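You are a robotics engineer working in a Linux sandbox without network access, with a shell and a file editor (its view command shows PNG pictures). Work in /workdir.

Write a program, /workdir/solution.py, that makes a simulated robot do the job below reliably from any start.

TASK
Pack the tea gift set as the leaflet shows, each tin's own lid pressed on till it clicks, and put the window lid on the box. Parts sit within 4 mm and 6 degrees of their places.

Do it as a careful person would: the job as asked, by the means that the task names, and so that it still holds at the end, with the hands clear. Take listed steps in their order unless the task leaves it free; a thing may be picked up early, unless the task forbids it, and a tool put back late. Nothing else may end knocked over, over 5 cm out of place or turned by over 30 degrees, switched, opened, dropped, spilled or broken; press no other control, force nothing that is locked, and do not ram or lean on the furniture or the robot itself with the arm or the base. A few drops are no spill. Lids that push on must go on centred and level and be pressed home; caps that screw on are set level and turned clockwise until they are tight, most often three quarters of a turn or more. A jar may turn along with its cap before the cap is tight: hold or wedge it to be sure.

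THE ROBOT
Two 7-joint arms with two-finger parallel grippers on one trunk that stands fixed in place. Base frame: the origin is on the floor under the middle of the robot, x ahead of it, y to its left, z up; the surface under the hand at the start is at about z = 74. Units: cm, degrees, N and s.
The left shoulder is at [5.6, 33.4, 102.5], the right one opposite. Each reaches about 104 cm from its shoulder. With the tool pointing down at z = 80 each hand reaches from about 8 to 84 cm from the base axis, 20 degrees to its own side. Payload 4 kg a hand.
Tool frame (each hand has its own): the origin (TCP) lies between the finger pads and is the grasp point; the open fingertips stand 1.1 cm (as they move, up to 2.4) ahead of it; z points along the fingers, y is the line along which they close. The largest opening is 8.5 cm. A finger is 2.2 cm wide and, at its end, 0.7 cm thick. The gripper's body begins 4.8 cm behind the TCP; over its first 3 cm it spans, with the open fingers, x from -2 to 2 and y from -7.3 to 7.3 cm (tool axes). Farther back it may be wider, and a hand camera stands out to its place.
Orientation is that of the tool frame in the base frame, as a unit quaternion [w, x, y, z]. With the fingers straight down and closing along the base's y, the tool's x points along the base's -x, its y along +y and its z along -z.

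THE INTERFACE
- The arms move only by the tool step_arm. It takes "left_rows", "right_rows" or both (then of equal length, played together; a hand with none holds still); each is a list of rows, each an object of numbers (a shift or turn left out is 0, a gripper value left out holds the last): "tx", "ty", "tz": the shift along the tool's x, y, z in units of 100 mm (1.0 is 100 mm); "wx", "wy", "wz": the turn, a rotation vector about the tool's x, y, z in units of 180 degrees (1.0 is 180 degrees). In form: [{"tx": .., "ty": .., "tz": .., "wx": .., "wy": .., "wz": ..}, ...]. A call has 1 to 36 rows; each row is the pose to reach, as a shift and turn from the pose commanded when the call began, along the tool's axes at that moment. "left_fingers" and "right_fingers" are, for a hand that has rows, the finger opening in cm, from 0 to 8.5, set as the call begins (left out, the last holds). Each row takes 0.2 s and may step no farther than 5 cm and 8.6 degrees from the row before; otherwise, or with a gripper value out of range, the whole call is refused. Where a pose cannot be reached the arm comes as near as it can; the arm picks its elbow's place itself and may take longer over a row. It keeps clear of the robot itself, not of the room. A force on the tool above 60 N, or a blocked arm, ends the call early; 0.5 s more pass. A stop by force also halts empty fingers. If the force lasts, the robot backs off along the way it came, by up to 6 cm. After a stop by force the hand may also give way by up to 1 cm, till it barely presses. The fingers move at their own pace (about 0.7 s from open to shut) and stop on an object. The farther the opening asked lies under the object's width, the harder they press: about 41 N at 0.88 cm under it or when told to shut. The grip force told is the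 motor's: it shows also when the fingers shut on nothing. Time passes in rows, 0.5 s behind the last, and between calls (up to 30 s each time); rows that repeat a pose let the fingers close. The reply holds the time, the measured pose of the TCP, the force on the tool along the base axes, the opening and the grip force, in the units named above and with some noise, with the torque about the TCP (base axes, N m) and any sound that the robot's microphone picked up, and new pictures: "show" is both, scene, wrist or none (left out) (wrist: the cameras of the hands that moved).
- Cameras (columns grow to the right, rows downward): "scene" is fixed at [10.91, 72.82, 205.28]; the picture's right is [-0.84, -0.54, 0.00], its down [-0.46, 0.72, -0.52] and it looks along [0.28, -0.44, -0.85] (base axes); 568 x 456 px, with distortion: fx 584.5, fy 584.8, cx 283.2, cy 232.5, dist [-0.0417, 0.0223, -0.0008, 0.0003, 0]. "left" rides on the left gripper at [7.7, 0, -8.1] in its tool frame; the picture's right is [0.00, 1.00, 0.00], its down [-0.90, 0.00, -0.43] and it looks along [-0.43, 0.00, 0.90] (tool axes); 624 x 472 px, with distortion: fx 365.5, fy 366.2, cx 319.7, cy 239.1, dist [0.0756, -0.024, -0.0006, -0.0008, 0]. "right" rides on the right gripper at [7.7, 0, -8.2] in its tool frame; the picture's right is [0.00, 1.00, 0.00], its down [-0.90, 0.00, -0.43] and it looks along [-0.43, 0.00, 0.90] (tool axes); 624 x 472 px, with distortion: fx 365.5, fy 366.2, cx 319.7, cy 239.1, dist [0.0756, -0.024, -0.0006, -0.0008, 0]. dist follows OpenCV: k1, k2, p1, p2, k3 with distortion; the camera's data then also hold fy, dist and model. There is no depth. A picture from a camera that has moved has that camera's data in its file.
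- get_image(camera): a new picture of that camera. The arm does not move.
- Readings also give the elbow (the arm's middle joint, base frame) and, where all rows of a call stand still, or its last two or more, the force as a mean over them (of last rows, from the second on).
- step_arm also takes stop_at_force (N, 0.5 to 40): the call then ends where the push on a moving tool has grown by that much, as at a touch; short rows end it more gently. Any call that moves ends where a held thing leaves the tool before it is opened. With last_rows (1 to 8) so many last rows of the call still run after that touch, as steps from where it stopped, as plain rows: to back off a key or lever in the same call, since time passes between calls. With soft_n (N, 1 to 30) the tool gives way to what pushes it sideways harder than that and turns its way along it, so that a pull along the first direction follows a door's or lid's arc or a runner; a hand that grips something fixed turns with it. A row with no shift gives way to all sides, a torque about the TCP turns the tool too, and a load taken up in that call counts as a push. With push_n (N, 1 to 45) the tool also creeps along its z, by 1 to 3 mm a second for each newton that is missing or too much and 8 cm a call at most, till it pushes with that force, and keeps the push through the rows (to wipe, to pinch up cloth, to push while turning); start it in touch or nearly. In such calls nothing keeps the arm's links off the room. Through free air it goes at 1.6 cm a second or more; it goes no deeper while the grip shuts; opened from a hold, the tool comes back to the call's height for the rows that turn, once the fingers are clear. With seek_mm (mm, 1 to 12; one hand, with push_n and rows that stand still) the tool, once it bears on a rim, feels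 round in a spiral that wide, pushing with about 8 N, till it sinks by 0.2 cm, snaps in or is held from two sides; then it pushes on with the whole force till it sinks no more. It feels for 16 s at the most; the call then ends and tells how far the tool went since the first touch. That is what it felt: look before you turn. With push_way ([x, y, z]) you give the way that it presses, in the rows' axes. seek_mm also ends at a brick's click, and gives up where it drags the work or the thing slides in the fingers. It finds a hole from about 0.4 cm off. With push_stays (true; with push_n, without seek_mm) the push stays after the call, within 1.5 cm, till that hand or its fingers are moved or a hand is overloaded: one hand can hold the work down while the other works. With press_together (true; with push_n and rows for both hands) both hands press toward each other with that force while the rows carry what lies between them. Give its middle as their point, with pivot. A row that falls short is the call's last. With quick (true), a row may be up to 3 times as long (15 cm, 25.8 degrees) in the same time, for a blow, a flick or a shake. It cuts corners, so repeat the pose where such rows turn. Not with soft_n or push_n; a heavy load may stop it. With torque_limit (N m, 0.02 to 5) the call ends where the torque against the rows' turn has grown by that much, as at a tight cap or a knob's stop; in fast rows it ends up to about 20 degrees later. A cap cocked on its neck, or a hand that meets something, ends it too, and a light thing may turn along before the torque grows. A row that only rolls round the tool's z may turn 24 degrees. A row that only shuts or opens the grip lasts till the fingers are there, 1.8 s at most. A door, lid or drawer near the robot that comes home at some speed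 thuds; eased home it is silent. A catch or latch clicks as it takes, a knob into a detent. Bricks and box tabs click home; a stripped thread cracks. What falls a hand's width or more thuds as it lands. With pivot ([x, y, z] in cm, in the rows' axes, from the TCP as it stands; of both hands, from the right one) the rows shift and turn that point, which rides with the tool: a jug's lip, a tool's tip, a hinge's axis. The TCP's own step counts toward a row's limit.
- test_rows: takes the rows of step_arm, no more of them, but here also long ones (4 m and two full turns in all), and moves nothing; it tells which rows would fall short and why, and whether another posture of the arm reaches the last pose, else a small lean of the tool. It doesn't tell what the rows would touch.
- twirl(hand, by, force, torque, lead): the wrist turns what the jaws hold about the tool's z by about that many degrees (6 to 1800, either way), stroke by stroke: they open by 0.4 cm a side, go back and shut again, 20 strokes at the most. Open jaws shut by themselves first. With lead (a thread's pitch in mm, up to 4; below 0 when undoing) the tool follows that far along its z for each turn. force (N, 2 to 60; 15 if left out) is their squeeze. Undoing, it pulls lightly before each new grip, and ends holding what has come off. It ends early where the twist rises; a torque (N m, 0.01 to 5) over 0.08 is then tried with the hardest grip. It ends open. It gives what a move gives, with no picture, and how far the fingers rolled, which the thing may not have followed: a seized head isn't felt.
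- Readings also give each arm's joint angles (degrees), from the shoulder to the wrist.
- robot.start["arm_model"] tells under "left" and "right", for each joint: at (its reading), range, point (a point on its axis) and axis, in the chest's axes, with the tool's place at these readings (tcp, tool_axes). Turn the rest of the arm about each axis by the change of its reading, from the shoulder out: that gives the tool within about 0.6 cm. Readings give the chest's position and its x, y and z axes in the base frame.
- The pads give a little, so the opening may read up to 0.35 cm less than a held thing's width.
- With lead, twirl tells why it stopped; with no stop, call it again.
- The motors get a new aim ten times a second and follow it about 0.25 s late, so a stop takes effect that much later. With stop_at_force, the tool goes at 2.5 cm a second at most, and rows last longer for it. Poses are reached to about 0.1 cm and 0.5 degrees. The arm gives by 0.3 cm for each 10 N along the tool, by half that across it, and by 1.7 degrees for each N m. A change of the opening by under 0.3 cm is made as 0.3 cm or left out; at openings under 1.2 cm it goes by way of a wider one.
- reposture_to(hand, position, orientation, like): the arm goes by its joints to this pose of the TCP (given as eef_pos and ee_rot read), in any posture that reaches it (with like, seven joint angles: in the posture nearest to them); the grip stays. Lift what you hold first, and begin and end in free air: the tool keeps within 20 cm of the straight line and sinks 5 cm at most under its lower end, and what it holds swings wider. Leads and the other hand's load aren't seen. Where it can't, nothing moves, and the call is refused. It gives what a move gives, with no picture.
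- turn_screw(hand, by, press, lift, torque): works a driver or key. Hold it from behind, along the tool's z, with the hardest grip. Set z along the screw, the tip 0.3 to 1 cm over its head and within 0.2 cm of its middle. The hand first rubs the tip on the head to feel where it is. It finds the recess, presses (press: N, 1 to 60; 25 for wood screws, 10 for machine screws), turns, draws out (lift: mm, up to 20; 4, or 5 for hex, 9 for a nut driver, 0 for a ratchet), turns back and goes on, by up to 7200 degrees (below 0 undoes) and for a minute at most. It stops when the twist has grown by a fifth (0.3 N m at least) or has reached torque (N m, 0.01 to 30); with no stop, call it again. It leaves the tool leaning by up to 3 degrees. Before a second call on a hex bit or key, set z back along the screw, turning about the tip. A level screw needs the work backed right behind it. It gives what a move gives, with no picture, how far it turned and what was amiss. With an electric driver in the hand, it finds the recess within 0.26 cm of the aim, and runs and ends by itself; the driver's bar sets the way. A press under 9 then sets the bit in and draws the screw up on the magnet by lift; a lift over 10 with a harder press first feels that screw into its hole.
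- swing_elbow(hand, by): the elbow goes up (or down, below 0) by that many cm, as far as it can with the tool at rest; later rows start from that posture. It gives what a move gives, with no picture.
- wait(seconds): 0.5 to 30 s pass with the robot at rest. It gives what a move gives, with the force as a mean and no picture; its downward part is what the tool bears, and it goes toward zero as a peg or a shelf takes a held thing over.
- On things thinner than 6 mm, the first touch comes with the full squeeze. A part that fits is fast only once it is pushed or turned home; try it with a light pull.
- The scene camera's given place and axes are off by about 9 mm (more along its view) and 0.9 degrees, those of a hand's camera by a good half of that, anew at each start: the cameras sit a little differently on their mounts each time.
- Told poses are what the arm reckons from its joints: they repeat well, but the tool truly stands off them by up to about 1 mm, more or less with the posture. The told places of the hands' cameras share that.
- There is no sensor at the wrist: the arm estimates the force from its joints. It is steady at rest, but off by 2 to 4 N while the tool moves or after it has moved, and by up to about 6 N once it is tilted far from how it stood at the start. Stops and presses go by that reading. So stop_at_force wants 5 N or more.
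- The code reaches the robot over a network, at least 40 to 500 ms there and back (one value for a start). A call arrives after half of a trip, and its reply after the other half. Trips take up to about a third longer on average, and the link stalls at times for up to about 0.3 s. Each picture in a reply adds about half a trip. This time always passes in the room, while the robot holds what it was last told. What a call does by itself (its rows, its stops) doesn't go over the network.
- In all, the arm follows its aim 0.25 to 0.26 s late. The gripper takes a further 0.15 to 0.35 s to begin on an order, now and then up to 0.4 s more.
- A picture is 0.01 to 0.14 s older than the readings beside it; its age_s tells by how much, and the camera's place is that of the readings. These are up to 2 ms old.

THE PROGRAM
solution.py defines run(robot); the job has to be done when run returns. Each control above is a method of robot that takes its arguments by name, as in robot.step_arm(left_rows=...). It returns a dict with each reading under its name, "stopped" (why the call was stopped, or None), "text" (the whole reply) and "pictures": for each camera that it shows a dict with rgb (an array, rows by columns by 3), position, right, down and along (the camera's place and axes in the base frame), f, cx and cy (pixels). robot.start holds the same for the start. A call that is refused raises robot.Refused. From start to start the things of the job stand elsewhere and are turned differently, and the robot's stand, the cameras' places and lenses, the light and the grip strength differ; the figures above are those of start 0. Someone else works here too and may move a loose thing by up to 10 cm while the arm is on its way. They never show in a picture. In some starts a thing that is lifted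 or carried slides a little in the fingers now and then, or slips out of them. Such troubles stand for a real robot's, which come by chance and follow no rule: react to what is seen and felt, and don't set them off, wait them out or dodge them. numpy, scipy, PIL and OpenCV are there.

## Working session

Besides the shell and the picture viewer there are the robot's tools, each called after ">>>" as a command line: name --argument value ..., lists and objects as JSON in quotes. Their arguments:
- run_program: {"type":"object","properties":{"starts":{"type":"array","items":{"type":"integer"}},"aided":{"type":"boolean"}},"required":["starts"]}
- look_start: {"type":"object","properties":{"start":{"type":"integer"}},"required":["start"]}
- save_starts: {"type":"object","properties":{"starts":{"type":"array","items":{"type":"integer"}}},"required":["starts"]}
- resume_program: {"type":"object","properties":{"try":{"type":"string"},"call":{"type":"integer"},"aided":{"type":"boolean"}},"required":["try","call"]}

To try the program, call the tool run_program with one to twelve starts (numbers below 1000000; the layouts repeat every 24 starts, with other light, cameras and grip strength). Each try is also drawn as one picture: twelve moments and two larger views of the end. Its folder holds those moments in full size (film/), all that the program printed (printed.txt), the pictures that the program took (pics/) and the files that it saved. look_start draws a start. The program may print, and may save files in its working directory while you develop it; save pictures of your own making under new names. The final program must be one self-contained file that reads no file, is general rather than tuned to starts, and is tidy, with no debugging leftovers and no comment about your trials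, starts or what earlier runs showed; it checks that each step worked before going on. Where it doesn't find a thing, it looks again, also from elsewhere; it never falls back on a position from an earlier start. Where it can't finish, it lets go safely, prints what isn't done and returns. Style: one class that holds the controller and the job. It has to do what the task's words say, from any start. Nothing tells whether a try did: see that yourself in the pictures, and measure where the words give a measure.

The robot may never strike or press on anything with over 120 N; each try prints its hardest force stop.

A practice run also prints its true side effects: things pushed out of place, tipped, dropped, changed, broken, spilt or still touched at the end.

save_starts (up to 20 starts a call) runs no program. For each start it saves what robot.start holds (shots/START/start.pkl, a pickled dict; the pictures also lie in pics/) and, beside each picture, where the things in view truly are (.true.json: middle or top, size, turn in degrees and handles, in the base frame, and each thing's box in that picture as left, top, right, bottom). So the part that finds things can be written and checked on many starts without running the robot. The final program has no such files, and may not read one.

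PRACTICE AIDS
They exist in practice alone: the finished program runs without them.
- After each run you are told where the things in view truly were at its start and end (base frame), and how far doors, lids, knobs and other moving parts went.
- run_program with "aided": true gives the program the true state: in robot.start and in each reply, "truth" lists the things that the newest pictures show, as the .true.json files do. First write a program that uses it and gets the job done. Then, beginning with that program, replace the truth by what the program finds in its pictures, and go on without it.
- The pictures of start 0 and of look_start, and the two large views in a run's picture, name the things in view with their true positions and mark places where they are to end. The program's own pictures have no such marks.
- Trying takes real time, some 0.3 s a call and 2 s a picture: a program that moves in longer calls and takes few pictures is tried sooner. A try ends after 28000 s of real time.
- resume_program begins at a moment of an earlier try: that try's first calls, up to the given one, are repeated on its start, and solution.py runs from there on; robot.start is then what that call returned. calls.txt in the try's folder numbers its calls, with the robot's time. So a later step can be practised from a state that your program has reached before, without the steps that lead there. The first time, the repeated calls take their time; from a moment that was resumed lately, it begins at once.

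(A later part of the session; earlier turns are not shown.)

```bash
cd /workdir && ls && wc -l src/*
```

```text
build.sh
cal008.pkl
dv.py
ed.py
exp_base.py
lib_truth.py
meas.py
mont.py
off1.py
pics
runs
shots
solution.py
src
start0
t1.py
t2.py
t3.py
t4.py
t5.py
t6.py
t7.py
t8.py
t9.py
view
  234 src/a_geometry.py
  339 src/b_vision.py
  106 src/c_planning.py
  464 src/d_packer.py
   72 src/z_dev.py
 1215 total
```

```bash
cd /workdir && cat src/a_geometry.py src/c_planning.py
```

```text
"""Packs the tea gift set as its leaflet shows. Lengths are in cm, angles in degrees.

The hand cameras find the parts by colour and measure them by fitting their known edges.
A pose is a 4 x 4 matrix; a part's frame has its origin in the middle of its foot, with z up.
"""
import itertools
from types import SimpleNamespace as Record

import cv2
import numpy as np
from numpy.linalg import inv, norm
from scipy.linalg import polar
from scipy.ndimage import gaussian_filter1d
from scipy.optimize import least_squares, linear_sum_assignment
from scipy.spatial.transform import Rotation

TABLE_Z = 74.0
TRAVEL_Z = TABLE_Z + 7.4    # nothing but the leaflet stands this high
WORK_AREA = (24, 104, -75, 75)
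ATTEMPTS = 6

SIDE = {"left": 1, "right": -1}
SHOULDER = {hand: np.array([5.6, 33.4 * side, 102.5]) for hand, side in SIDE.items()}
WRIST_LENGTH = 30.95
CAMERA_PLACE = np.array([7.7, 0, -8.1])

# The set. Pockets are given in the frame of the foam, which is that of the box but for height.
TIN_POCKETS = [(-9.9, 3.2), (-3.3, 3.2), (3.3, 3.2), (9.9, 3.2)]
CUP_POCKETS = [(-10.4, -3.4), (-4.6, -3.4), (1.2, -3.4)]
SCOOP_POCKET = (8.8, -3.4)
POCKET_SIZE = {"tin": (2.57,), "cup": (2.32,), "scoop": (4.1, 1.44)}
FOAM_HEIGHT = 2.4
SEAT_HEIGHT = {"foam": 0.4, "tin": 0.4, "lid": 4.7, "cup": 0.4, "scoop": 2.0, "cover": 2.4}
TEA_COLOUR = {"jasmine": "green", "oolong": "blue", "rose": "pink", "smoked": "black"}
SHEET_WIDTH, SHEET_LENGTH, SHEET_DEPTH, SHEET_SLOPE = 42.0, 29.7, 19.3, 62.0

# Outlines as (radius, height) or (half length, half width, height), from the foot upward.
PROFILE = {
    "tin": [(2.42, 0), (2.5, 0.1), (2.5, 4.1), (2.22, 5.2)],
    "lid": [(2.5, 0), (2.5, 1.24), (2.44, 1.3)],
    "cup": [(1.45, 0), (1.9, 0.55), (2.08, 1.4), (2.27, 3.8)],
    "scoop": [(4, 0.6, 0), (4, 1.25, 0.9), (4, 1.33, 1.9)],
    "foam": [(13.6, 6.7, 0), (13.6, 6.7, 2.4)],
    "cover": [(14.4, 7.5, 0), (14.4, 7.5, 4)],
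    "box": [(14.4, 7.5, 0), (14.4, 7.5, 2.4), (14.0, 7.1, 4)],
}
ROUND = ("tin", "lid", "cup")

# How parts are held: grips as (x, y, heading, width) in the part's frame, how high the fingers' ends stay
# above its foot, and the tool's tilts. The window lid ("cover") is taken by its handle and the foam by a
# web between two pockets, where slanted fingers wedge and don't sink in.
TILTS = (0, 7, 14, 21, 28, 35)
WEBS = [(-0.75, -0.18, -50.1, 5.95), (-0.98, -0.2, 36.3, 3.65), (2.21, -0.22, -17.6, 2.6)]
GRIPS = {
    "foam": ([(x, y, heading + turn, width) for x, y, heading, width in WEBS for turn in (0, 180)], 0.6, (21, 28)),
    "tin": ([(0, 0, 0, 5.0)], 3.0, TILTS),
    "lid": ([(0, 0, 0, 5.0)], 0.25, TILTS),
    "cup": ([(0, 0, 0, 4.5)], 2.7, TILTS),
    "scoop": ([(0, 0, 0, 2.65)], 1.0, TILTS),
    "cover": ([(0, 0, 0, 1.4)], 4.9, TILTS),
}

# How far a held part may slide and turn, with y the line along which the fingers close; foam also squashes.
SLIDE = {
    "foam": (0.6, 0.3, 0.6, 2, 5, 2, 0.06, 0.06),
    "tin": (0.6, 0.15, 0.6, 0, 0, 0),
    "lid": (0.6, 0.15, 0.4, 0, 6, 0),
    "cup": (0.6, 0.15, 0.6, 0, 0, 0),
    "scoop": (0.8, 0.15, 0.4, 0, 6, 0),
    "cover": (0.8, 0.15, 0.4, 1, 6, 1),
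}

# Hue, saturation and value ranges in a picture that is balanced on the table's colour.
TABLE_RGB = np.array([92, 111, 132], np.float32)
COLOURS = {
    "table": [(200, 224, 0.19, 0.56, 0.16, 0.70)],
    "green": [(88, 168, 0.24, 1, 0.08, 9)],
    "blue": [(203, 245, 0.60, 1, 0.20, 9), (205, 250, 0.15, 1, 0.72, 9)],
    "pink": [(290, 350, 0.08, 0.56, 0.28, 9), (290, 342, 0.5, 0.9, 0.2, 9), (350, 365, 0.12, 0.48, 0.5, 9)],
    "black": [(0, 360, 0, 1, 0, 0.17)],
    "grey": [(210, 420, 0, 0.18, 0.15, 0.85)],
    "tea": [(-25, 88, 0.13, 0.66, 0.10, 0.36)],
    "red": [(345, 368, 0.5, 1, 0.15, 9)],
    "yellow": [(28, 56, 0.33, 1, 0.28, 9)],
    "cup": [(105, 196, 0.04, 0.24, 0.22, 9)],
    "paper": [(-30, 70, 0, 0.25, 0.52, 9), (0, 360, 0, 0.06, 0.6, 9)],
}
# Directions in RGB in which the colour changes across an edge; ANY takes every change.
ANY, BRIGHT, PALE = np.zeros(3), np.array([0.7, 0.7, 0]), np.array([0.6, 0.6, 0.5])
GOLD, GOLD_ON_RED = np.array([0.6, 0.5, -0.6]), np.array([0.2, 1.0, 0])


# ---------------------------------------------------------------------------------- geometry

def frame(place=(0, 0, 0), turn=(0, 0, 0)):
    pose = np.eye(4)
    pose[:3, :3] = Rotation.from_rotvec(turn, degrees=True).as_matrix()
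    pose[:3, 3] = place
    return pose


def upright(x, y, z, yaw=0.0):
    return frame((x, y, z), (0, 0, yaw))


def shifted(pose, by):
    return frame(by) @ pose


def raised(pose, by):
    return shifted(pose, (0, 0, by))


def strained(squash, shear=0.0):
    """Squeezes along y by a share, as the fingers squeeze something soft."""
    strain = np.eye(4)
    strain[:2, :2] = (1, shear), (shear, 1 - squash)
    return strain


def apply(pose, points):
    return np.asarray(points, float) @ pose[:3, :3].T + pose[:3, 3]


def turn_of(pose):
    return Rotation.from_matrix(pose[:3, :3]).as_rotvec(degrees=True)


def yaw_of(pose):
    """The direction of a pose's x on the table, read from its y, which stays level."""
    return np.degrees(np.arctan2(-pose[..., 0, 1], pose[..., 1, 1]))


def wrap(angle):
    return (angle + 180) % 360 - 180


def apart(a, b):
    return norm(a[:2, 3] - b[:2, 3])


def ring(size, z, centre=(0, 0), count=48):
    """Points and tangents, counter-clockwise round a circle (radius,) or a rectangle (a, b)."""
    if len(size) == 1:
        angle = np.arange(count) * 2 * np.pi / count
        flat = size[0] * np.c_[np.cos(angle), np.sin(angle)]
        tangents = np.c_[-np.sin(angle), np.cos(angle), 0 * angle]
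    else:
        corners = np.array([(1, -1), (1, 1), (-1, 1), (-1, -1), (1, -1)]) * size
        flat, tangents = [], []
        for a, b in zip(corners, corners[1:]):
            length = norm(b - a)
            for s in np.linspace(0.2, length - 0.2, max(4, round(count * length / sum(size) / 4))):
                flat.append(a + (b - a) * s / length)
                tangents.append([*(b - a) / length, 0])
    return np.c_[np.add(flat, centre), np.full(len(flat), z)], np.array(tangents)


def corners_of(kind):
    """Points whose convex hull is the part's body."""
    if kind in ROUND:
        return np.vstack([ring((r,), z)[0] for r, z in PROFILE[kind]])
    return np.array([(sx * a, sy * b, z) for a, b, z in PROFILE[kind] for sx in (1, -1) for sy in (1, -1)])


BODY = {kind: corners_of(kind) for kind in PROFILE}


def outside(points, size, centre=(0, 0)):
    """How far points lie outside a circle (radius,) or a rectangle (a, b), seen from above."""
    offset = points[..., :2] - centre
    return norm(offset, axis=-1) - size[0] if len(size) == 1 else (abs(offset) - size).max(-1)


def footprint(kind):
    return tuple(np.max(PROFILE[kind], axis=0)[:-1])


def height(kind):
    return 6.5 if kind == "cover" else PROFILE[kind][-1][-1]


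def overlap(a, b):
    """Whether the middle of one part lies on the ground of another."""
    middle = apply(inv(b.pose), a.pose[:3, 3])
    if b.kind == "leaflet":
        return outside(middle, (SHEET_WIDTH / 2, 40), (0, 40)) < 0
    return outside(middle, footprint(b.kind)) < 0


def pockets():
    return ([("tin", at) for at in TIN_POCKETS] + [("cup", at) for at in CUP_POCKETS]
            + [("scoop", SCOOP_POCKET)])


def on_sheet(across, up):
    """Points of the leaflet's sloping sheet; its frame lies in the middle of its front edge."""
    slope = np.radians(SHEET_SLOPE)
    across, up = np.broadcast_arrays(across, up)
    return np.stack([across, up * np.cos(slope), up * np.sin(slope) + 0.2], -1)


def tip_reach(gap):
    """How far the fingertips stand ahead of the TCP."""
    return np.interp(gap, [0, 3, 5, 6.5, 8.5], [2.4, 2.35, 2.1, 1.75, 1.1])


def tool_axes(heading, tilt):
    """Fingers down, the camera standing out toward `heading`, the tips leaning that way by `tilt`."""
    return frame(turn=(0, 0, heading)) @ frame(turn=(0, -tilt, 0)) @ frame(turn=(180, 0, 0))


def finger_pieces(gap):
    """The corners of the convex pieces of both fingers, in the tool frame."""
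    tip, pieces = tip_reach(gap), []
    for side in (1, -1):
        for half, spans in ((1.1, [(0, 0, 0.7), (3.8, 0, 0.7)]), (0.7, [(0.8, 0.7, 1.3), (3.8, 0.7, 1.3)]),
                            (1.9, [(4.0, 0, 3.3), (6.0, -0.8, 4.6)])):
            pieces.append(np.array([(x, side * (gap / 2 + y), tip - back)
                                    for back, *ys in spans for y in ys for x in (-half, half)]))
    return pieces


def hand_spheres(gap):
    """The hand, its camera and the wrist as rows of x, y, z and radius in the tool frame."""
    rows = [(7.9, 0, -9, 3.3), (0, 0, -15, 5.5), (6.5, 0, -18, 5.2), (0, 0, -31, 6.5)]
    rows += [(x, y, -4.8, 0.4) for x in (-2, 2) for y in np.linspace(-7.3, 7.3, 7)]
    for piece in finger_pieces(gap):
        low, high = piece[:4], piece[4:]
        low, high = (np.vstack([c, (c + c[[1, 3, 0, 2]]) / 2]) for c in (low, high))
        rows += [(*point, 0) for share in (0, 0.25, 0.6) for point in low + share * (high - low)]
    return np.array(rows)


# ---------------------------------------------------------------------------------- planning

def azimuth(hand, poses):
    return np.degrees(np.arctan2(poses[..., 1, 3] - SHOULDER[hand][1], poses[..., 0, 3] - SHOULDER[hand][0]))


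def twist(hand, poses):
    """How far the wrist is rolled from where its camera stands out away from the shoulder."""
    return wrap(SIDE[hand] * (yaw_of(poses) + 180 - azimuth(hand, poses)) + 23) - 23


def between(hand, start, goal, shares):
    """Tool poses on the straight way from start to goal, rolling the way that the wrist allows."""
    roll = SIDE[hand] * (twist(hand, goal) - twist(hand, start)) + azimuth(hand, goal) - azimuth(hand, start)
    lean = turn_of(inv(start) @ upright(0, 0, 0, -roll) @ goal)
    poses = np.array([upright(0, 0, 0, share * roll) @ start @ frame(turn=share * lean) for share in shares])
    poses[:, :3, 3] = start[:3, 3] + np.outer(shares, goal[:3, 3] - start[:3, 3])
    return poses, abs(roll) + norm(lean)


def clearance(poses, spheres, obstacles):
    """For each tool pose, the least room between spheres that ride with the tool and the obstacles."""
    points = spheres[:, :3] @ poses[:, :3, :3].transpose(0, 2, 1) + poses[:, None, :3, 3]
    room = np.full(len(poses), 9.0)
    for part in obstacles:
        local = apply(inv(part.pose), points)
        if part.kind == "leaflet":
            slope = np.radians(SHEET_SLOPE)
            beside = outside(local, (SHEET_WIDTH / 2, SHEET_DEPTH / 2), (0, SHEET_DEPTH / 2))
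            above = local[..., 2] * np.cos(slope) - local[..., 1] * np.sin(slope)
        elif part.kind == "box":
            beside, above = abs(outside(local, (14.05, 7.15))) - 0.35, local[..., 2] - 4
        else:
            beside, above = outside(local, footprint(part.kind)), local[..., 2] - height(part.kind)
        gaps = np.where((beside > 0) & (above > 0), np.hypot(beside, above), np.maximum(beside, above))
        room = np.minimum(room, (gaps - spheres[:, 3]).min(1) - (0.8 if part.kind == "leaflet" else 0))
    return room


def strain(hand, poses):
    """How unwelcome tool poses are to the arm; infinite where it can't take them."""
    reach = norm(poses[:, :3, 3] - WRIST_LENGTH * poses[:, :3, 2] - SHOULDER[hand], axis=1)
    roll = twist(hand, poses)
    cost = 0.02 * reach + 0.3 * np.maximum(reach - 67, 0) + 0.002 * abs(roll + 23)
    return np.where((reach > 27) & (reach < 72.3) & (roll > -175) & (roll < 130), cost, np.inf)


def effort(hand, poses, gap, obstacles):
    """The cost of coming down on tool poses from the height of travel."""
    room = clearance(poses, hand_spheres(gap), obstacles)
    crowding = np.where(room > 0.03, 3 * np.maximum(0.7 - room, 0), np.inf)
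    return np.maximum(strain(hand, poses), strain(hand, raised(poses, 6))) + crowding


def holds(kind):
    """The ways to hold a part: the tool's pose in the part's frame, the width and the tool's tilt."""
    grips, lowest, tilts = GRIPS[kind]
    for (x, y, heading, width), tilt in itertools.product(grips, tilts):
        pad = lowest + 0.5 * np.cos(np.radians(tilt)) + 1.1 * np.sin(np.radians(tilt))
        tool = frame((x, y, pad)) @ tool_axes(heading, tilt) @ frame((0, 0, 0.5 - tip_reach(width)))
        yield Record(tool=tool, width=width, tilt=tilt, cost=0.05 * tilt + 10 / width)


def variants(kind, pose):
    """The poses that are the same as this one for a part of this kind."""
    step = 6 if kind in ROUND else 360 if kind == "foam" else 180
    return np.array([pose @ upright(0, 0, 0, yaw) for yaw in range(0, 360, step)])


def best_variant(hand, kind, pose, hold, gap, obstacles):
    """The cost and the variant of a part's pose that suits a hand with this hold best."""
    poses = variants(kind, pose)
    costs = effort(hand, poses @ hold.tool, gap, obstacles)
    return costs.min(), poses[np.argmin(costs)]


def route(hand, start, goal, spheres, obstacles):
    """Stations from start to goal; where the straight way is barred, they swerve toward the robot."""
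    best = None
    for limit in (999, 74, 68, 62, 56, 50, 44):
        first, last = (shifted(pose, (min(limit - pose[0, 3], 0), 0, 0)) for pose in (start, goal))
        stations = [start, first, last, goal]
        path = np.vstack([between(hand, a, b, np.linspace(0, 1, 14))[0] for a, b in zip(stations, stations[1:])])
        reach = norm(path[:, :3, 3] - WRIST_LENGTH * path[:, :3, 2] - SHOULDER[hand], axis=1)
        room = np.minimum(clearance(path, spheres, obstacles), 73 - reach)
        margin = room.min() - min(room[0], room[-1], 2)
        if best is None or margin > best[0] + 0.2:
            best = margin, stations[1:]
    return best[1]


def corner_first(target, signs):
    """Poses that dip one corner of the foam into the box, nest it in the box's corner and level it."""
    corner = np.array([13.6 * signs[0], 6.7 * signs[1], 0])
    steps = [(0.35, 0.35, 4.3, 1), (0.35, 0.35, 3.1, 1), (-0.3, 0.35, 3.1, 1), (-0.3, 0.35, 2.3, 1),
             (-0.3, -0.2, 2.3, 1), (-0.23, -0.23, 2.3, 0), (-0.23, -0.23, 0, 0)]
    return [target @ frame(corner + (-signs[0] * x, -signs[1] * y, z), lean * np.array([-7 * signs[1], 1.8 * signs[0], 0]))
            @ frame(-corner) for x, y, z, lean in steps]


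def camera_over(hand, point, roll, tilt, distance):
    """The tool pose whose camera has this point in the free part of its picture."""
    pose = tool_axes(azimuth(hand, frame(point)) + SIDE[hand] * roll, tilt)
    return shifted(pose, point - apply(pose, CAMERA_PLACE + distance * np.array([-0.3, 0, 0.954])))
```

```bash
cd /workdir && cat src/b_vision.py
```

```text
# ---------------------------------------------------------------------------------- pictures

def table_colour(rgb):
    """The table's colour in a picture, or None where too little of it shows."""
    small = rgb[::4, ::4].astype(np.float32)
    hue, saturation, value = cv2.split(cv2.cvtColor(small / 255, cv2.COLOR_RGB2HSV))
    table = (abs(hue - 212) < 28) & (saturation > 0.1) & (saturation < 0.55) & (value > 0.25)
    return np.median(small[table], axis=0) if table.mean() > 0.2 else None


def make_view(picture, table_rgb, correction):
    """A colour-balanced picture with its camera; `correction` is the mount's error and the zoom."""
    told = np.eye(4)
    told[:3] = np.c_[picture["right"], picture["down"], picture["along"], picture["position"]]
    rgb = cv2.GaussianBlur(picture["rgb"].astype(np.float32), (0, 0), 0.8) * (TABLE_RGB / table_rgb)
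    view = Record(rgb=rgb, hsv=cv2.cvtColor(rgb / 255, cv2.COLOR_RGB2HSV), told=told, masks={},
                  focal=np.array([picture["f"], picture.get("fy", picture["f"])]),
                  centre=np.array([picture["cx"], picture["cy"]]),
                  distortion=picture.get("dist", np.zeros(5)), clear=np.ones(rgb.shape[:2], np.float32))
    set_camera(view, correction)
    return view


def set_camera(view, correction):
    view.camera = view.told @ frame(correction[:3], correction[3:6])
    view.zoom = 1 + correction[6] / 100


def project(view, points):
    local = (points - view.camera[:3, 3]) @ view.camera[:3, :3]
    depth = np.maximum(local[..., 2], 0.5)
    x, y = local[..., 0] / depth, local[..., 1] / depth
    k1, k2, p1, p2 = view.distortion[:4]
    r2 = np.minimum(x * x + y * y, 1.6)
    radial = 1 + k1 * r2 + k2 * r2 * r2
    bent = np.stack([x * radial + 2 * p1 * x * y + p2 * (r2 + 2 * x * x),
                     y * radial + p1 * (r2 + 2 * y * y) + 2 * p2 * x * y], -1)
    return bent * view.focal * view.zoom + view.centre


def sample(image, pixels):
    """The image's values at an array of pixels (rows, columns, 2); zero outside of it."""
    return cv2.remap(image, np.clip(pixels, -9999, 9999).astype(np.float32), None, cv2.INTER_LINEAR)


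def hull_mask(view, pieces, margin=0):
    """The pixels that convex pieces, given by their corners, cover."""
    mask = np.zeros(view.clear.shape, np.uint8)
    for corners in pieces:
        cv2.fillConvexPoly(mask, cv2.convexHull(project(view, corners).round().astype(np.int32)), 1)
    return cv2.dilate(mask, np.ones((2 * margin + 1,) * 2, np.uint8)) > 0


def without(view, mask):
    """The same view with more of it hidden."""
    return Record(**{**vars(view), "clear": view.clear * ~mask})


def colour_mask(view, names):
    if names not in view.masks:
        hue, saturation, value = cv2.split(view.hsv)
        mask = np.zeros(hue.shape, bool)
        for h0, h1, s0, s1, v0, v1 in (row for name in names for row in COLOURS[name]):
            mask |= (((hue - h0) % 360 <= h1 - h0) & (saturation >= s0) & (saturation <= s1 + 0.01)
                     & (value >= v0) & (value <= v1))
        view.masks[names] = mask.astype(np.float32)
    return view.masks[names]


def colour_share(views, names, points):
    """The share of those points in sight that show one of these colours."""
    hits = seen = 0
    for view in views:
        pixels = project(view, points)[None]
        clear = sample(view.clear, pixels)
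        hits += (clear * sample(colour_mask(view, names), pixels)).sum()
        seen += clear.sum()
    return hits / max(seen, 1e-6)


# ---------------------------------------------------------------------------------- edge models

def edge(points, tangents, change=ANY):
    """Rows of point, tangent and the change of colour toward the tangent's left."""
    return np.c_[points, tangents, np.tile(change, (len(points), 1))]


def strip(size, width, z, change, centre=(0, 0), count=48):
    """Both edges of a narrow band that stands out from what lies beside it."""
    return np.vstack([edge(*ring(np.add(size, side * width / 2), z, centre, count), side * change)
                      for side in (1, -1)])


def pocket_edges(kind, centre, z):
    return edge(*ring(POCKET_SIZE[kind], z, centre), -BRIGHT)


def silhouette(kind, view, pose, count=56):
    hull = cv2.convexHull(project(view, apply(pose, BODY[kind])).astype(np.float32), returnPoints=False)
    path = BODY[kind][np.r_[hull[:, 0], hull[0]]]
    sides = np.diff(path, axis=0)
    ends = np.r_[0, np.cumsum(norm(sides, axis=1))]
    at = (np.arange(count) + 0.5) * ends[-1] / count
    k = np.searchsorted(ends, at) - 1
    tangents = sides[k] / norm(sides[k], axis=1, keepdims=True)
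    return edge(path[k] + (at - ends[k])[:, None] * tangents, tangents)


def edges_of(kind, view, pose):
    """The edges that a part of this kind shows in a view, in its own frame."""
    if kind == "box":
        return strip((13.85, 6.95), 0.32, 4, BRIGHT, count=120)
    if kind == "foam":
        return np.vstack([edge(*ring(footprint(kind), FOAM_HEIGHT, count=140), BRIGHT)]
                         + [pocket_edges(*pocket, FOAM_HEIGHT)[::2] for pocket in pockets()])
    if kind == "cover":
        return np.vstack([edge(*ring(footprint(kind), 4, count=100))]
                         + [strip((4.7, 6.2), 0.24, 4, GOLD_ON_RED, (x, 0), 60) for x in (-8.5, 8.5)])
    if kind == "leaflet":
        half, up = SHEET_WIDTH / 2, np.linspace(0.5, 20, 30)
        rising = np.tile(on_sheet(0, 1) - on_sheet(0, 0), (len(up), 1))
        return np.vstack([edge(on_sheet(np.linspace(-half, half, 40), 0), [(1, 0, 0)] * 40, BRIGHT),
                          edge(on_sheet(half, up), rising, BRIGHT), edge(on_sheet(-half, up), -rising, BRIGHT)])
    edges = [silhouette(kind, view, pose)]
    eye = apply(inv(pose), view.camera[:3, 3])
    if kind == "lid":
        edges.append(strip((1.63,), 0.15, 1.3, GOLD, count=32))
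    elif kind == "cup":
        edges.append(strip((2.145,), 0.26, 3.8, PALE, count=36))
    elif kind == "scoop":
        x = np.linspace(-3.8, 3.8, 14)
        edges += [edge(np.c_[x, np.full(14, y + side * 0.14), np.full(14, 1.9)], [(1, 0, 0)] * 14, -side * BRIGHT)
                  for y in (-1.19, 1.19) for side in (1, -1)]
    elif kind == "tin":
        edges.append(edge(*ring((2.12,), 5.2, count=32), -PALE))
        for z, side in itertools.product((0.55, 3.6), (1, -1)):
            line = edge(*ring((2.5,), z + side * 0.06), -side * GOLD)
            sight = eye - line[:, :3]
            edges.append(line[(line[:, :2] * sight[:, :2]).sum(1) / 2.5 > 0.3 * norm(sight, axis=1)])
    return np.vstack(edges)


# ---------------------------------------------------------------------------------- edge fitting

def probe(view, edges, pose, nudges, offsets):
    """Looks across each visible model edge: where it lies, how it moves, what edges the picture has."""
    at = project(view, apply(pose, edges[:, :3]))
    seen = sample(view.clear, at[None])[0] > 0.99
    if not seen.any():
        return None
    edges, at = edges[seen], at[seen]
    along = project(view, apply(pose, edges[:, :3] + 0.01 * edges[:, 3:6])) - at
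    normal = along[:, ::-1] * (1, -1) / (norm(along, axis=1, keepdims=True) + 1e-9)
    slopes = np.stack([((project(view, apply(pose @ nudge, edges[:, :3])) - at) * normal).sum(1) * 100
                       for nudge in nudges], 1)
    line = at[:, None] + offsets[None, :, None] * normal[:, None]
    change = sample(view.rgb, line + normal[:, None]) - sample(view.rgb, line - normal[:, None])
    wanted = edges[:, None, 6:]
    contrast = np.where(wanted.any(2), np.maximum((change * wanted).sum(2), 0), norm(change, axis=2))
    before, after = np.roll(contrast, 1, 1), np.roll(contrast, -1, 1)
    peak = (contrast > before) & (contrast >= after) & (contrast > 7) & (sample(view.clear, line) > 0.99)
    peak[:, [0, -1]] = False
    exact = offsets + 0.25 * (before - after) / np.minimum(before - 2 * contrast + after, -1e-6)
    return edges[:, :3], at, normal, slopes, peak * contrast / (contrast + 20), exact


def best_shift(slopes, strength, offsets, width):
    """The move, within `width` of the span, that puts the most model edges on picture edges."""
    random, rows = np.random.default_rng(0), np.arange(len(slopes))
    best = np.zeros(slopes.shape[1])
    for share in (1, 0.6, 0.35, 0.2, 0.1):
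        blur = max(1.5, 0.15 * share * width * np.percentile(norm(slopes, axis=1), 80))
        support = np.minimum(gaussian_filter1d(strength, blur, axis=1, mode="constant") * blur * 2.5, 0.9)
        moves = np.clip(best + random.uniform(-1, 1, (900, len(best))) * share * width, -width, width)
        moves[0] = best
        columns = np.clip((moves @ slopes.T - offsets[0]) * 2 + 0.5, 0, len(offsets) - 1).astype(int)
        best = moves[np.argmax(support[rows, columns].mean(1) * (1 - 0.03 * (moves ** 2).sum(1)))]
    return best


def fit(views, model, pose, span, pivot=np.eye(4)):
    """Moves `pose` till the model's edges lie on the views'.

    `model` is a kind of part or an array of edges. `span` bounds three shifts, three turns and, for a
    soft thing, a squash and a shear, all in the frame `pivot`. The result's quality is the share of the
    edges in sight that were found.
    """
    axes = np.diag(np.r_[span, 0.0, 0.0][:8])[np.nonzero(span)[0]]

    def move(by):
        shift, turn, strain = np.split(by @ axes, (3, 6))
        return pivot @ frame(shift, turn) @ strained(*strain) @ inv(pivot)

    nudges = [move(row / 100) for row in np.eye(len(axes))]
    moved = np.zeros(len(axes))
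    for width, reach in ((1, 40), (0.3, 16), (0, 6), (0, 5), (0, 4)):
        offsets = np.arange(-reach, reach + 0.1, 0.5)
        probes = [(view, probe(view, edges_of(model, view, pose) if isinstance(model, str) else model,
                               pose, nudges, offsets)) for view in views]
        probes = [(view, found) for view, found in probes if found]
        if sum(len(found[0]) for _, found in probes) < 16:
            return Record(pose=pose, quality=0.0, matches=[])
        points, at, normal, slopes, strength, exact = map(np.concatenate, zip(*(f for _, f in probes)))
        if width:
            step = best_shift(slopes, strength, offsets, width)
        else:
            nearest = (np.arange(len(at)), np.argmax(strength * np.exp(-(offsets / 3) ** 2), axis=1))
            miss, trust = exact[nearest] * (strength[nearest] > 0), strength[nearest]
            step = np.zeros(len(axes))
            for _ in range(5):
                weighted = slopes.T * trust / (1 + (miss - slopes @ step) ** 2) * min(1, 60 / len(at))
                step = np.linalg.solve(weighted @ slopes + 4 * np.eye(len(axes)), weighted @ miss - 4 * moved)
        pose, moved = pose @ move(step), moved + step
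    good = (trust > 0) & (abs(miss - slopes @ step) < 1.6)
    owner = np.concatenate([np.full(len(found[0]), k) for k, (_, found) in enumerate(probes)])
    pixels = at + miss[:, None] * normal
    matches = [(view, *(array[good & (owner == k)] for array in (points, pixels, normal)))
               for k, (view, _) in enumerate(probes)]
    return Record(pose=pose, quality=good.mean(), matches=matches)


def solve_camera(matches, pose, correction):
    """The camera correction and box pose that explain the box's edges in all views, and the worst miss."""
    def misses(values):
        box = pose @ upright(values[7], values[8], 0, values[9])
        for view, points, pixels, normal in matches:
            set_camera(view, values[:7])
            yield ((project(view, apply(box, points)) - pixels) * normal).sum(1)

    spread = np.array([0.5, 0.5, 0.7, 0.5, 0.5, 0.5, 0.3])
    values = least_squares(lambda v: np.concatenate([*misses(v), 2 * v[:7] / spread]),
                           np.r_[correction, 0, 0, 0], loss="soft_l1").x
    worst = max(np.percentile(abs(miss), 70) for miss in misses(values))
    return values[:7], pose @ upright(values[7], values[8], 0, values[9]), worst


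# ---------------------------------------------------------------------------------- finding parts

def colours_of(part):
    if part.kind in ("tin", "lid"):
        extra = {"tin": ("tea", "black"), "lid": ("grey",) if part.tea == "smoked" else ()}[part.kind]
        return (TEA_COLOUR[part.tea],) + extra
    return ({"cup": "cup", "cover": "red", "leaflet": "paper"}.get(part.kind, "yellow"),)


def pattern(kind, points):
    """Seen from above: where a part shows its colour, where it does not, and at what height."""
    if kind == "leaflet":
        beyond = outside(points, (SHEET_WIDTH / 2, 0.9), (0, 0.9))
        return beyond < 0, (beyond > 0.8) & (beyond < 3) & (points[..., 1] < 1.8), 1.2
    beyond = outside(points, footprint(kind))
    if kind == "box":
        return abs(beyond + 0.6) < 0.35, (abs(beyond - 1.8) < 0.8) | (abs(beyond + 3) < 0.8), 3.7
    gaps = {"foam": [(POCKET_SIZE[k], at) for k, at in pockets() if k != "scoop"],
            "cover": [((4.2, 5.7), (x, 0)) for x in (-8.5, 8.5)]}.get(kind, [])
    within = np.min([outside(points, *gap) for gap in gaps] + [np.ones_like(beyond)], axis=0)
    level = PROFILE[kind][-1][-1] * (1 if gaps else 0.7)
    return (beyond < -0.1) & (within > 0.1), (abs(beyond - 1.1) < 0.6) | (within < -0.9), level


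def grid(x0, x1, y0, y1, cell):
    x, y = np.meshgrid(np.arange(x0, x1 + 1e-6, cell), np.arange(y0, y1 + 1e-6, cell))
    return np.stack([x, y, 0 * x], -1)


def candidates(views, kind, colours, foot, area, count):
    """The upright poses within `area` (x0, x1, y0, y1) where the views best show a part's pattern."""
    small = kind in ROUND or kind == "scoop"
    cell, radius = (0.3, 6) if small else (0.5, 24 if kind == "leaflet" else 19)
    local = grid(-radius, radius, -radius, radius, cell)
    ground = grid(area[0] - radius, area[1] + radius, area[2] - radius, area[3] + radius, cell)
    lifted = ground + (0, 0, foot + pattern(kind, local)[2])
    votes = seen = 0
    for view in views:
        pixels = project(view, lifted)
        clear = sample(view.clear, pixels)
        votes, seen = votes + clear * (2 * sample(colour_mask(view, colours), pixels) - 1), seen + clear
    votes = (votes / np.maximum(seen, 1)).astype(np.float32)
    yaws = {"foam": range(0, 360, 3), "leaflet": range(-120, -59, 2), "scoop": range(0, 180, 8)}.get(
        kind, [0] if kind in ROUND else range(0, 180, 3))
    best = best_yaw = -np.inf
    for yaw in yaws:
        own, other, _ = pattern(kind, apply(upright(0, 0, 0, -yaw), local))
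        score = cv2.matchTemplate(votes, (own / own.sum() - other / other.sum()).astype(np.float32) / 2,
                                  cv2.TM_CCORR)
        best, best_yaw = np.maximum(best, score), np.where(score > best, yaw, best_yaw)
    poses = []
    while len(poses) < count and best.max() > 0.2:
        row, column = np.unravel_index(np.argmax(best), best.shape)
        poses.append(upright(area[0] + column * cell, area[2] + row * cell, foot, best_yaw[row, column]))
        cv2.circle(best, (int(column), int(row)), round(3 / cell), 0, -1)
    return poses


def looks_like(part, views, pose):
    """Whether the colours at a pose are those of this part."""
    if part.kind not in ROUND:
        return True
    top = PROFILE[part.kind][-1][1]
    face = apply(pose, np.vstack([ring((r,), top)[0] for r in (0.5, 0.9, 1.2)]))
    if part.kind != "tin":
        return colour_share(views, colours_of(part), face) > 0.5
    wall = apply(pose, np.vstack([ring((r,), z)[0] for r, z in ((2.2, 5.1), (2.35, 4.3), (2.4, 3), (2.4, 1.5))]))
    shares = {tea: 0.06 if tea == "smoked" else colour_share(views, (colour,), wall)
              for tea, colour in TEA_COLOUR.items()}
    mouth = apply(pose, ring((1.63,), top)[0])
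    return (max(shares, key=shares.get) == part.tea and colour_share(views, ("tea", "black"), face) > 0.7
            and colour_share(views, ("yellow",), np.vstack([face, mouth])) < 0.05)


def locate(part, views, area, foot=TABLE_Z):
    """The poses within `area` where the views show this part standing, the surest first."""
    span = (1, 1, 0, 0, 0, 0 if part.kind in ROUND else 5)
    fits = [fit(views, part.kind, guess, span)
            for guess in candidates(views, part.kind, colours_of(part), foot, area, 8)]
    return [found.pose for found in sorted(fits, key=lambda found: -found.quality)
            if found.quality > 0.5 and looks_like(part, views, found.pose)]


def rim_matches(views, guess):
    """The box's rim as found in each view on its own, for cameras that aren't calibrated yet."""
    matches = []
    for view in views:
        rough = fit([view], "box", guess, (1.5, 1.5, 1.2, 0, 0, 3))
        fine = fit([view], "box", rough.pose, (0.3, 0.3, 0.5, 1.5, 1.5, 0.7))
        matches += fine.matches if fine.quality > 0.7 else []
    return matches


def read_order(views, leaflet):
    """The teas from left to right in the leaflet's view from above, or None if it can't be read."""
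    spots = grid(-0.45, 0.45, -0.45, 0.45, 0.15).reshape(-1, 3)
    shares = np.array([[colour_share(views, (colour,), apply(leaflet, on_sheet(
        13.45 + 0.42 * x + spots[:, 0], 6.1 + spots[:, 1]))) for colour in TEA_COLOUR.values()]
        for x, _ in TIN_POCKETS])
    places, teas = linear_sum_assignment(-shares)
    return [list(TEA_COLOUR)[k] for k in teas] if np.sort(shares[places, teas])[1] > 0.3 else None
```

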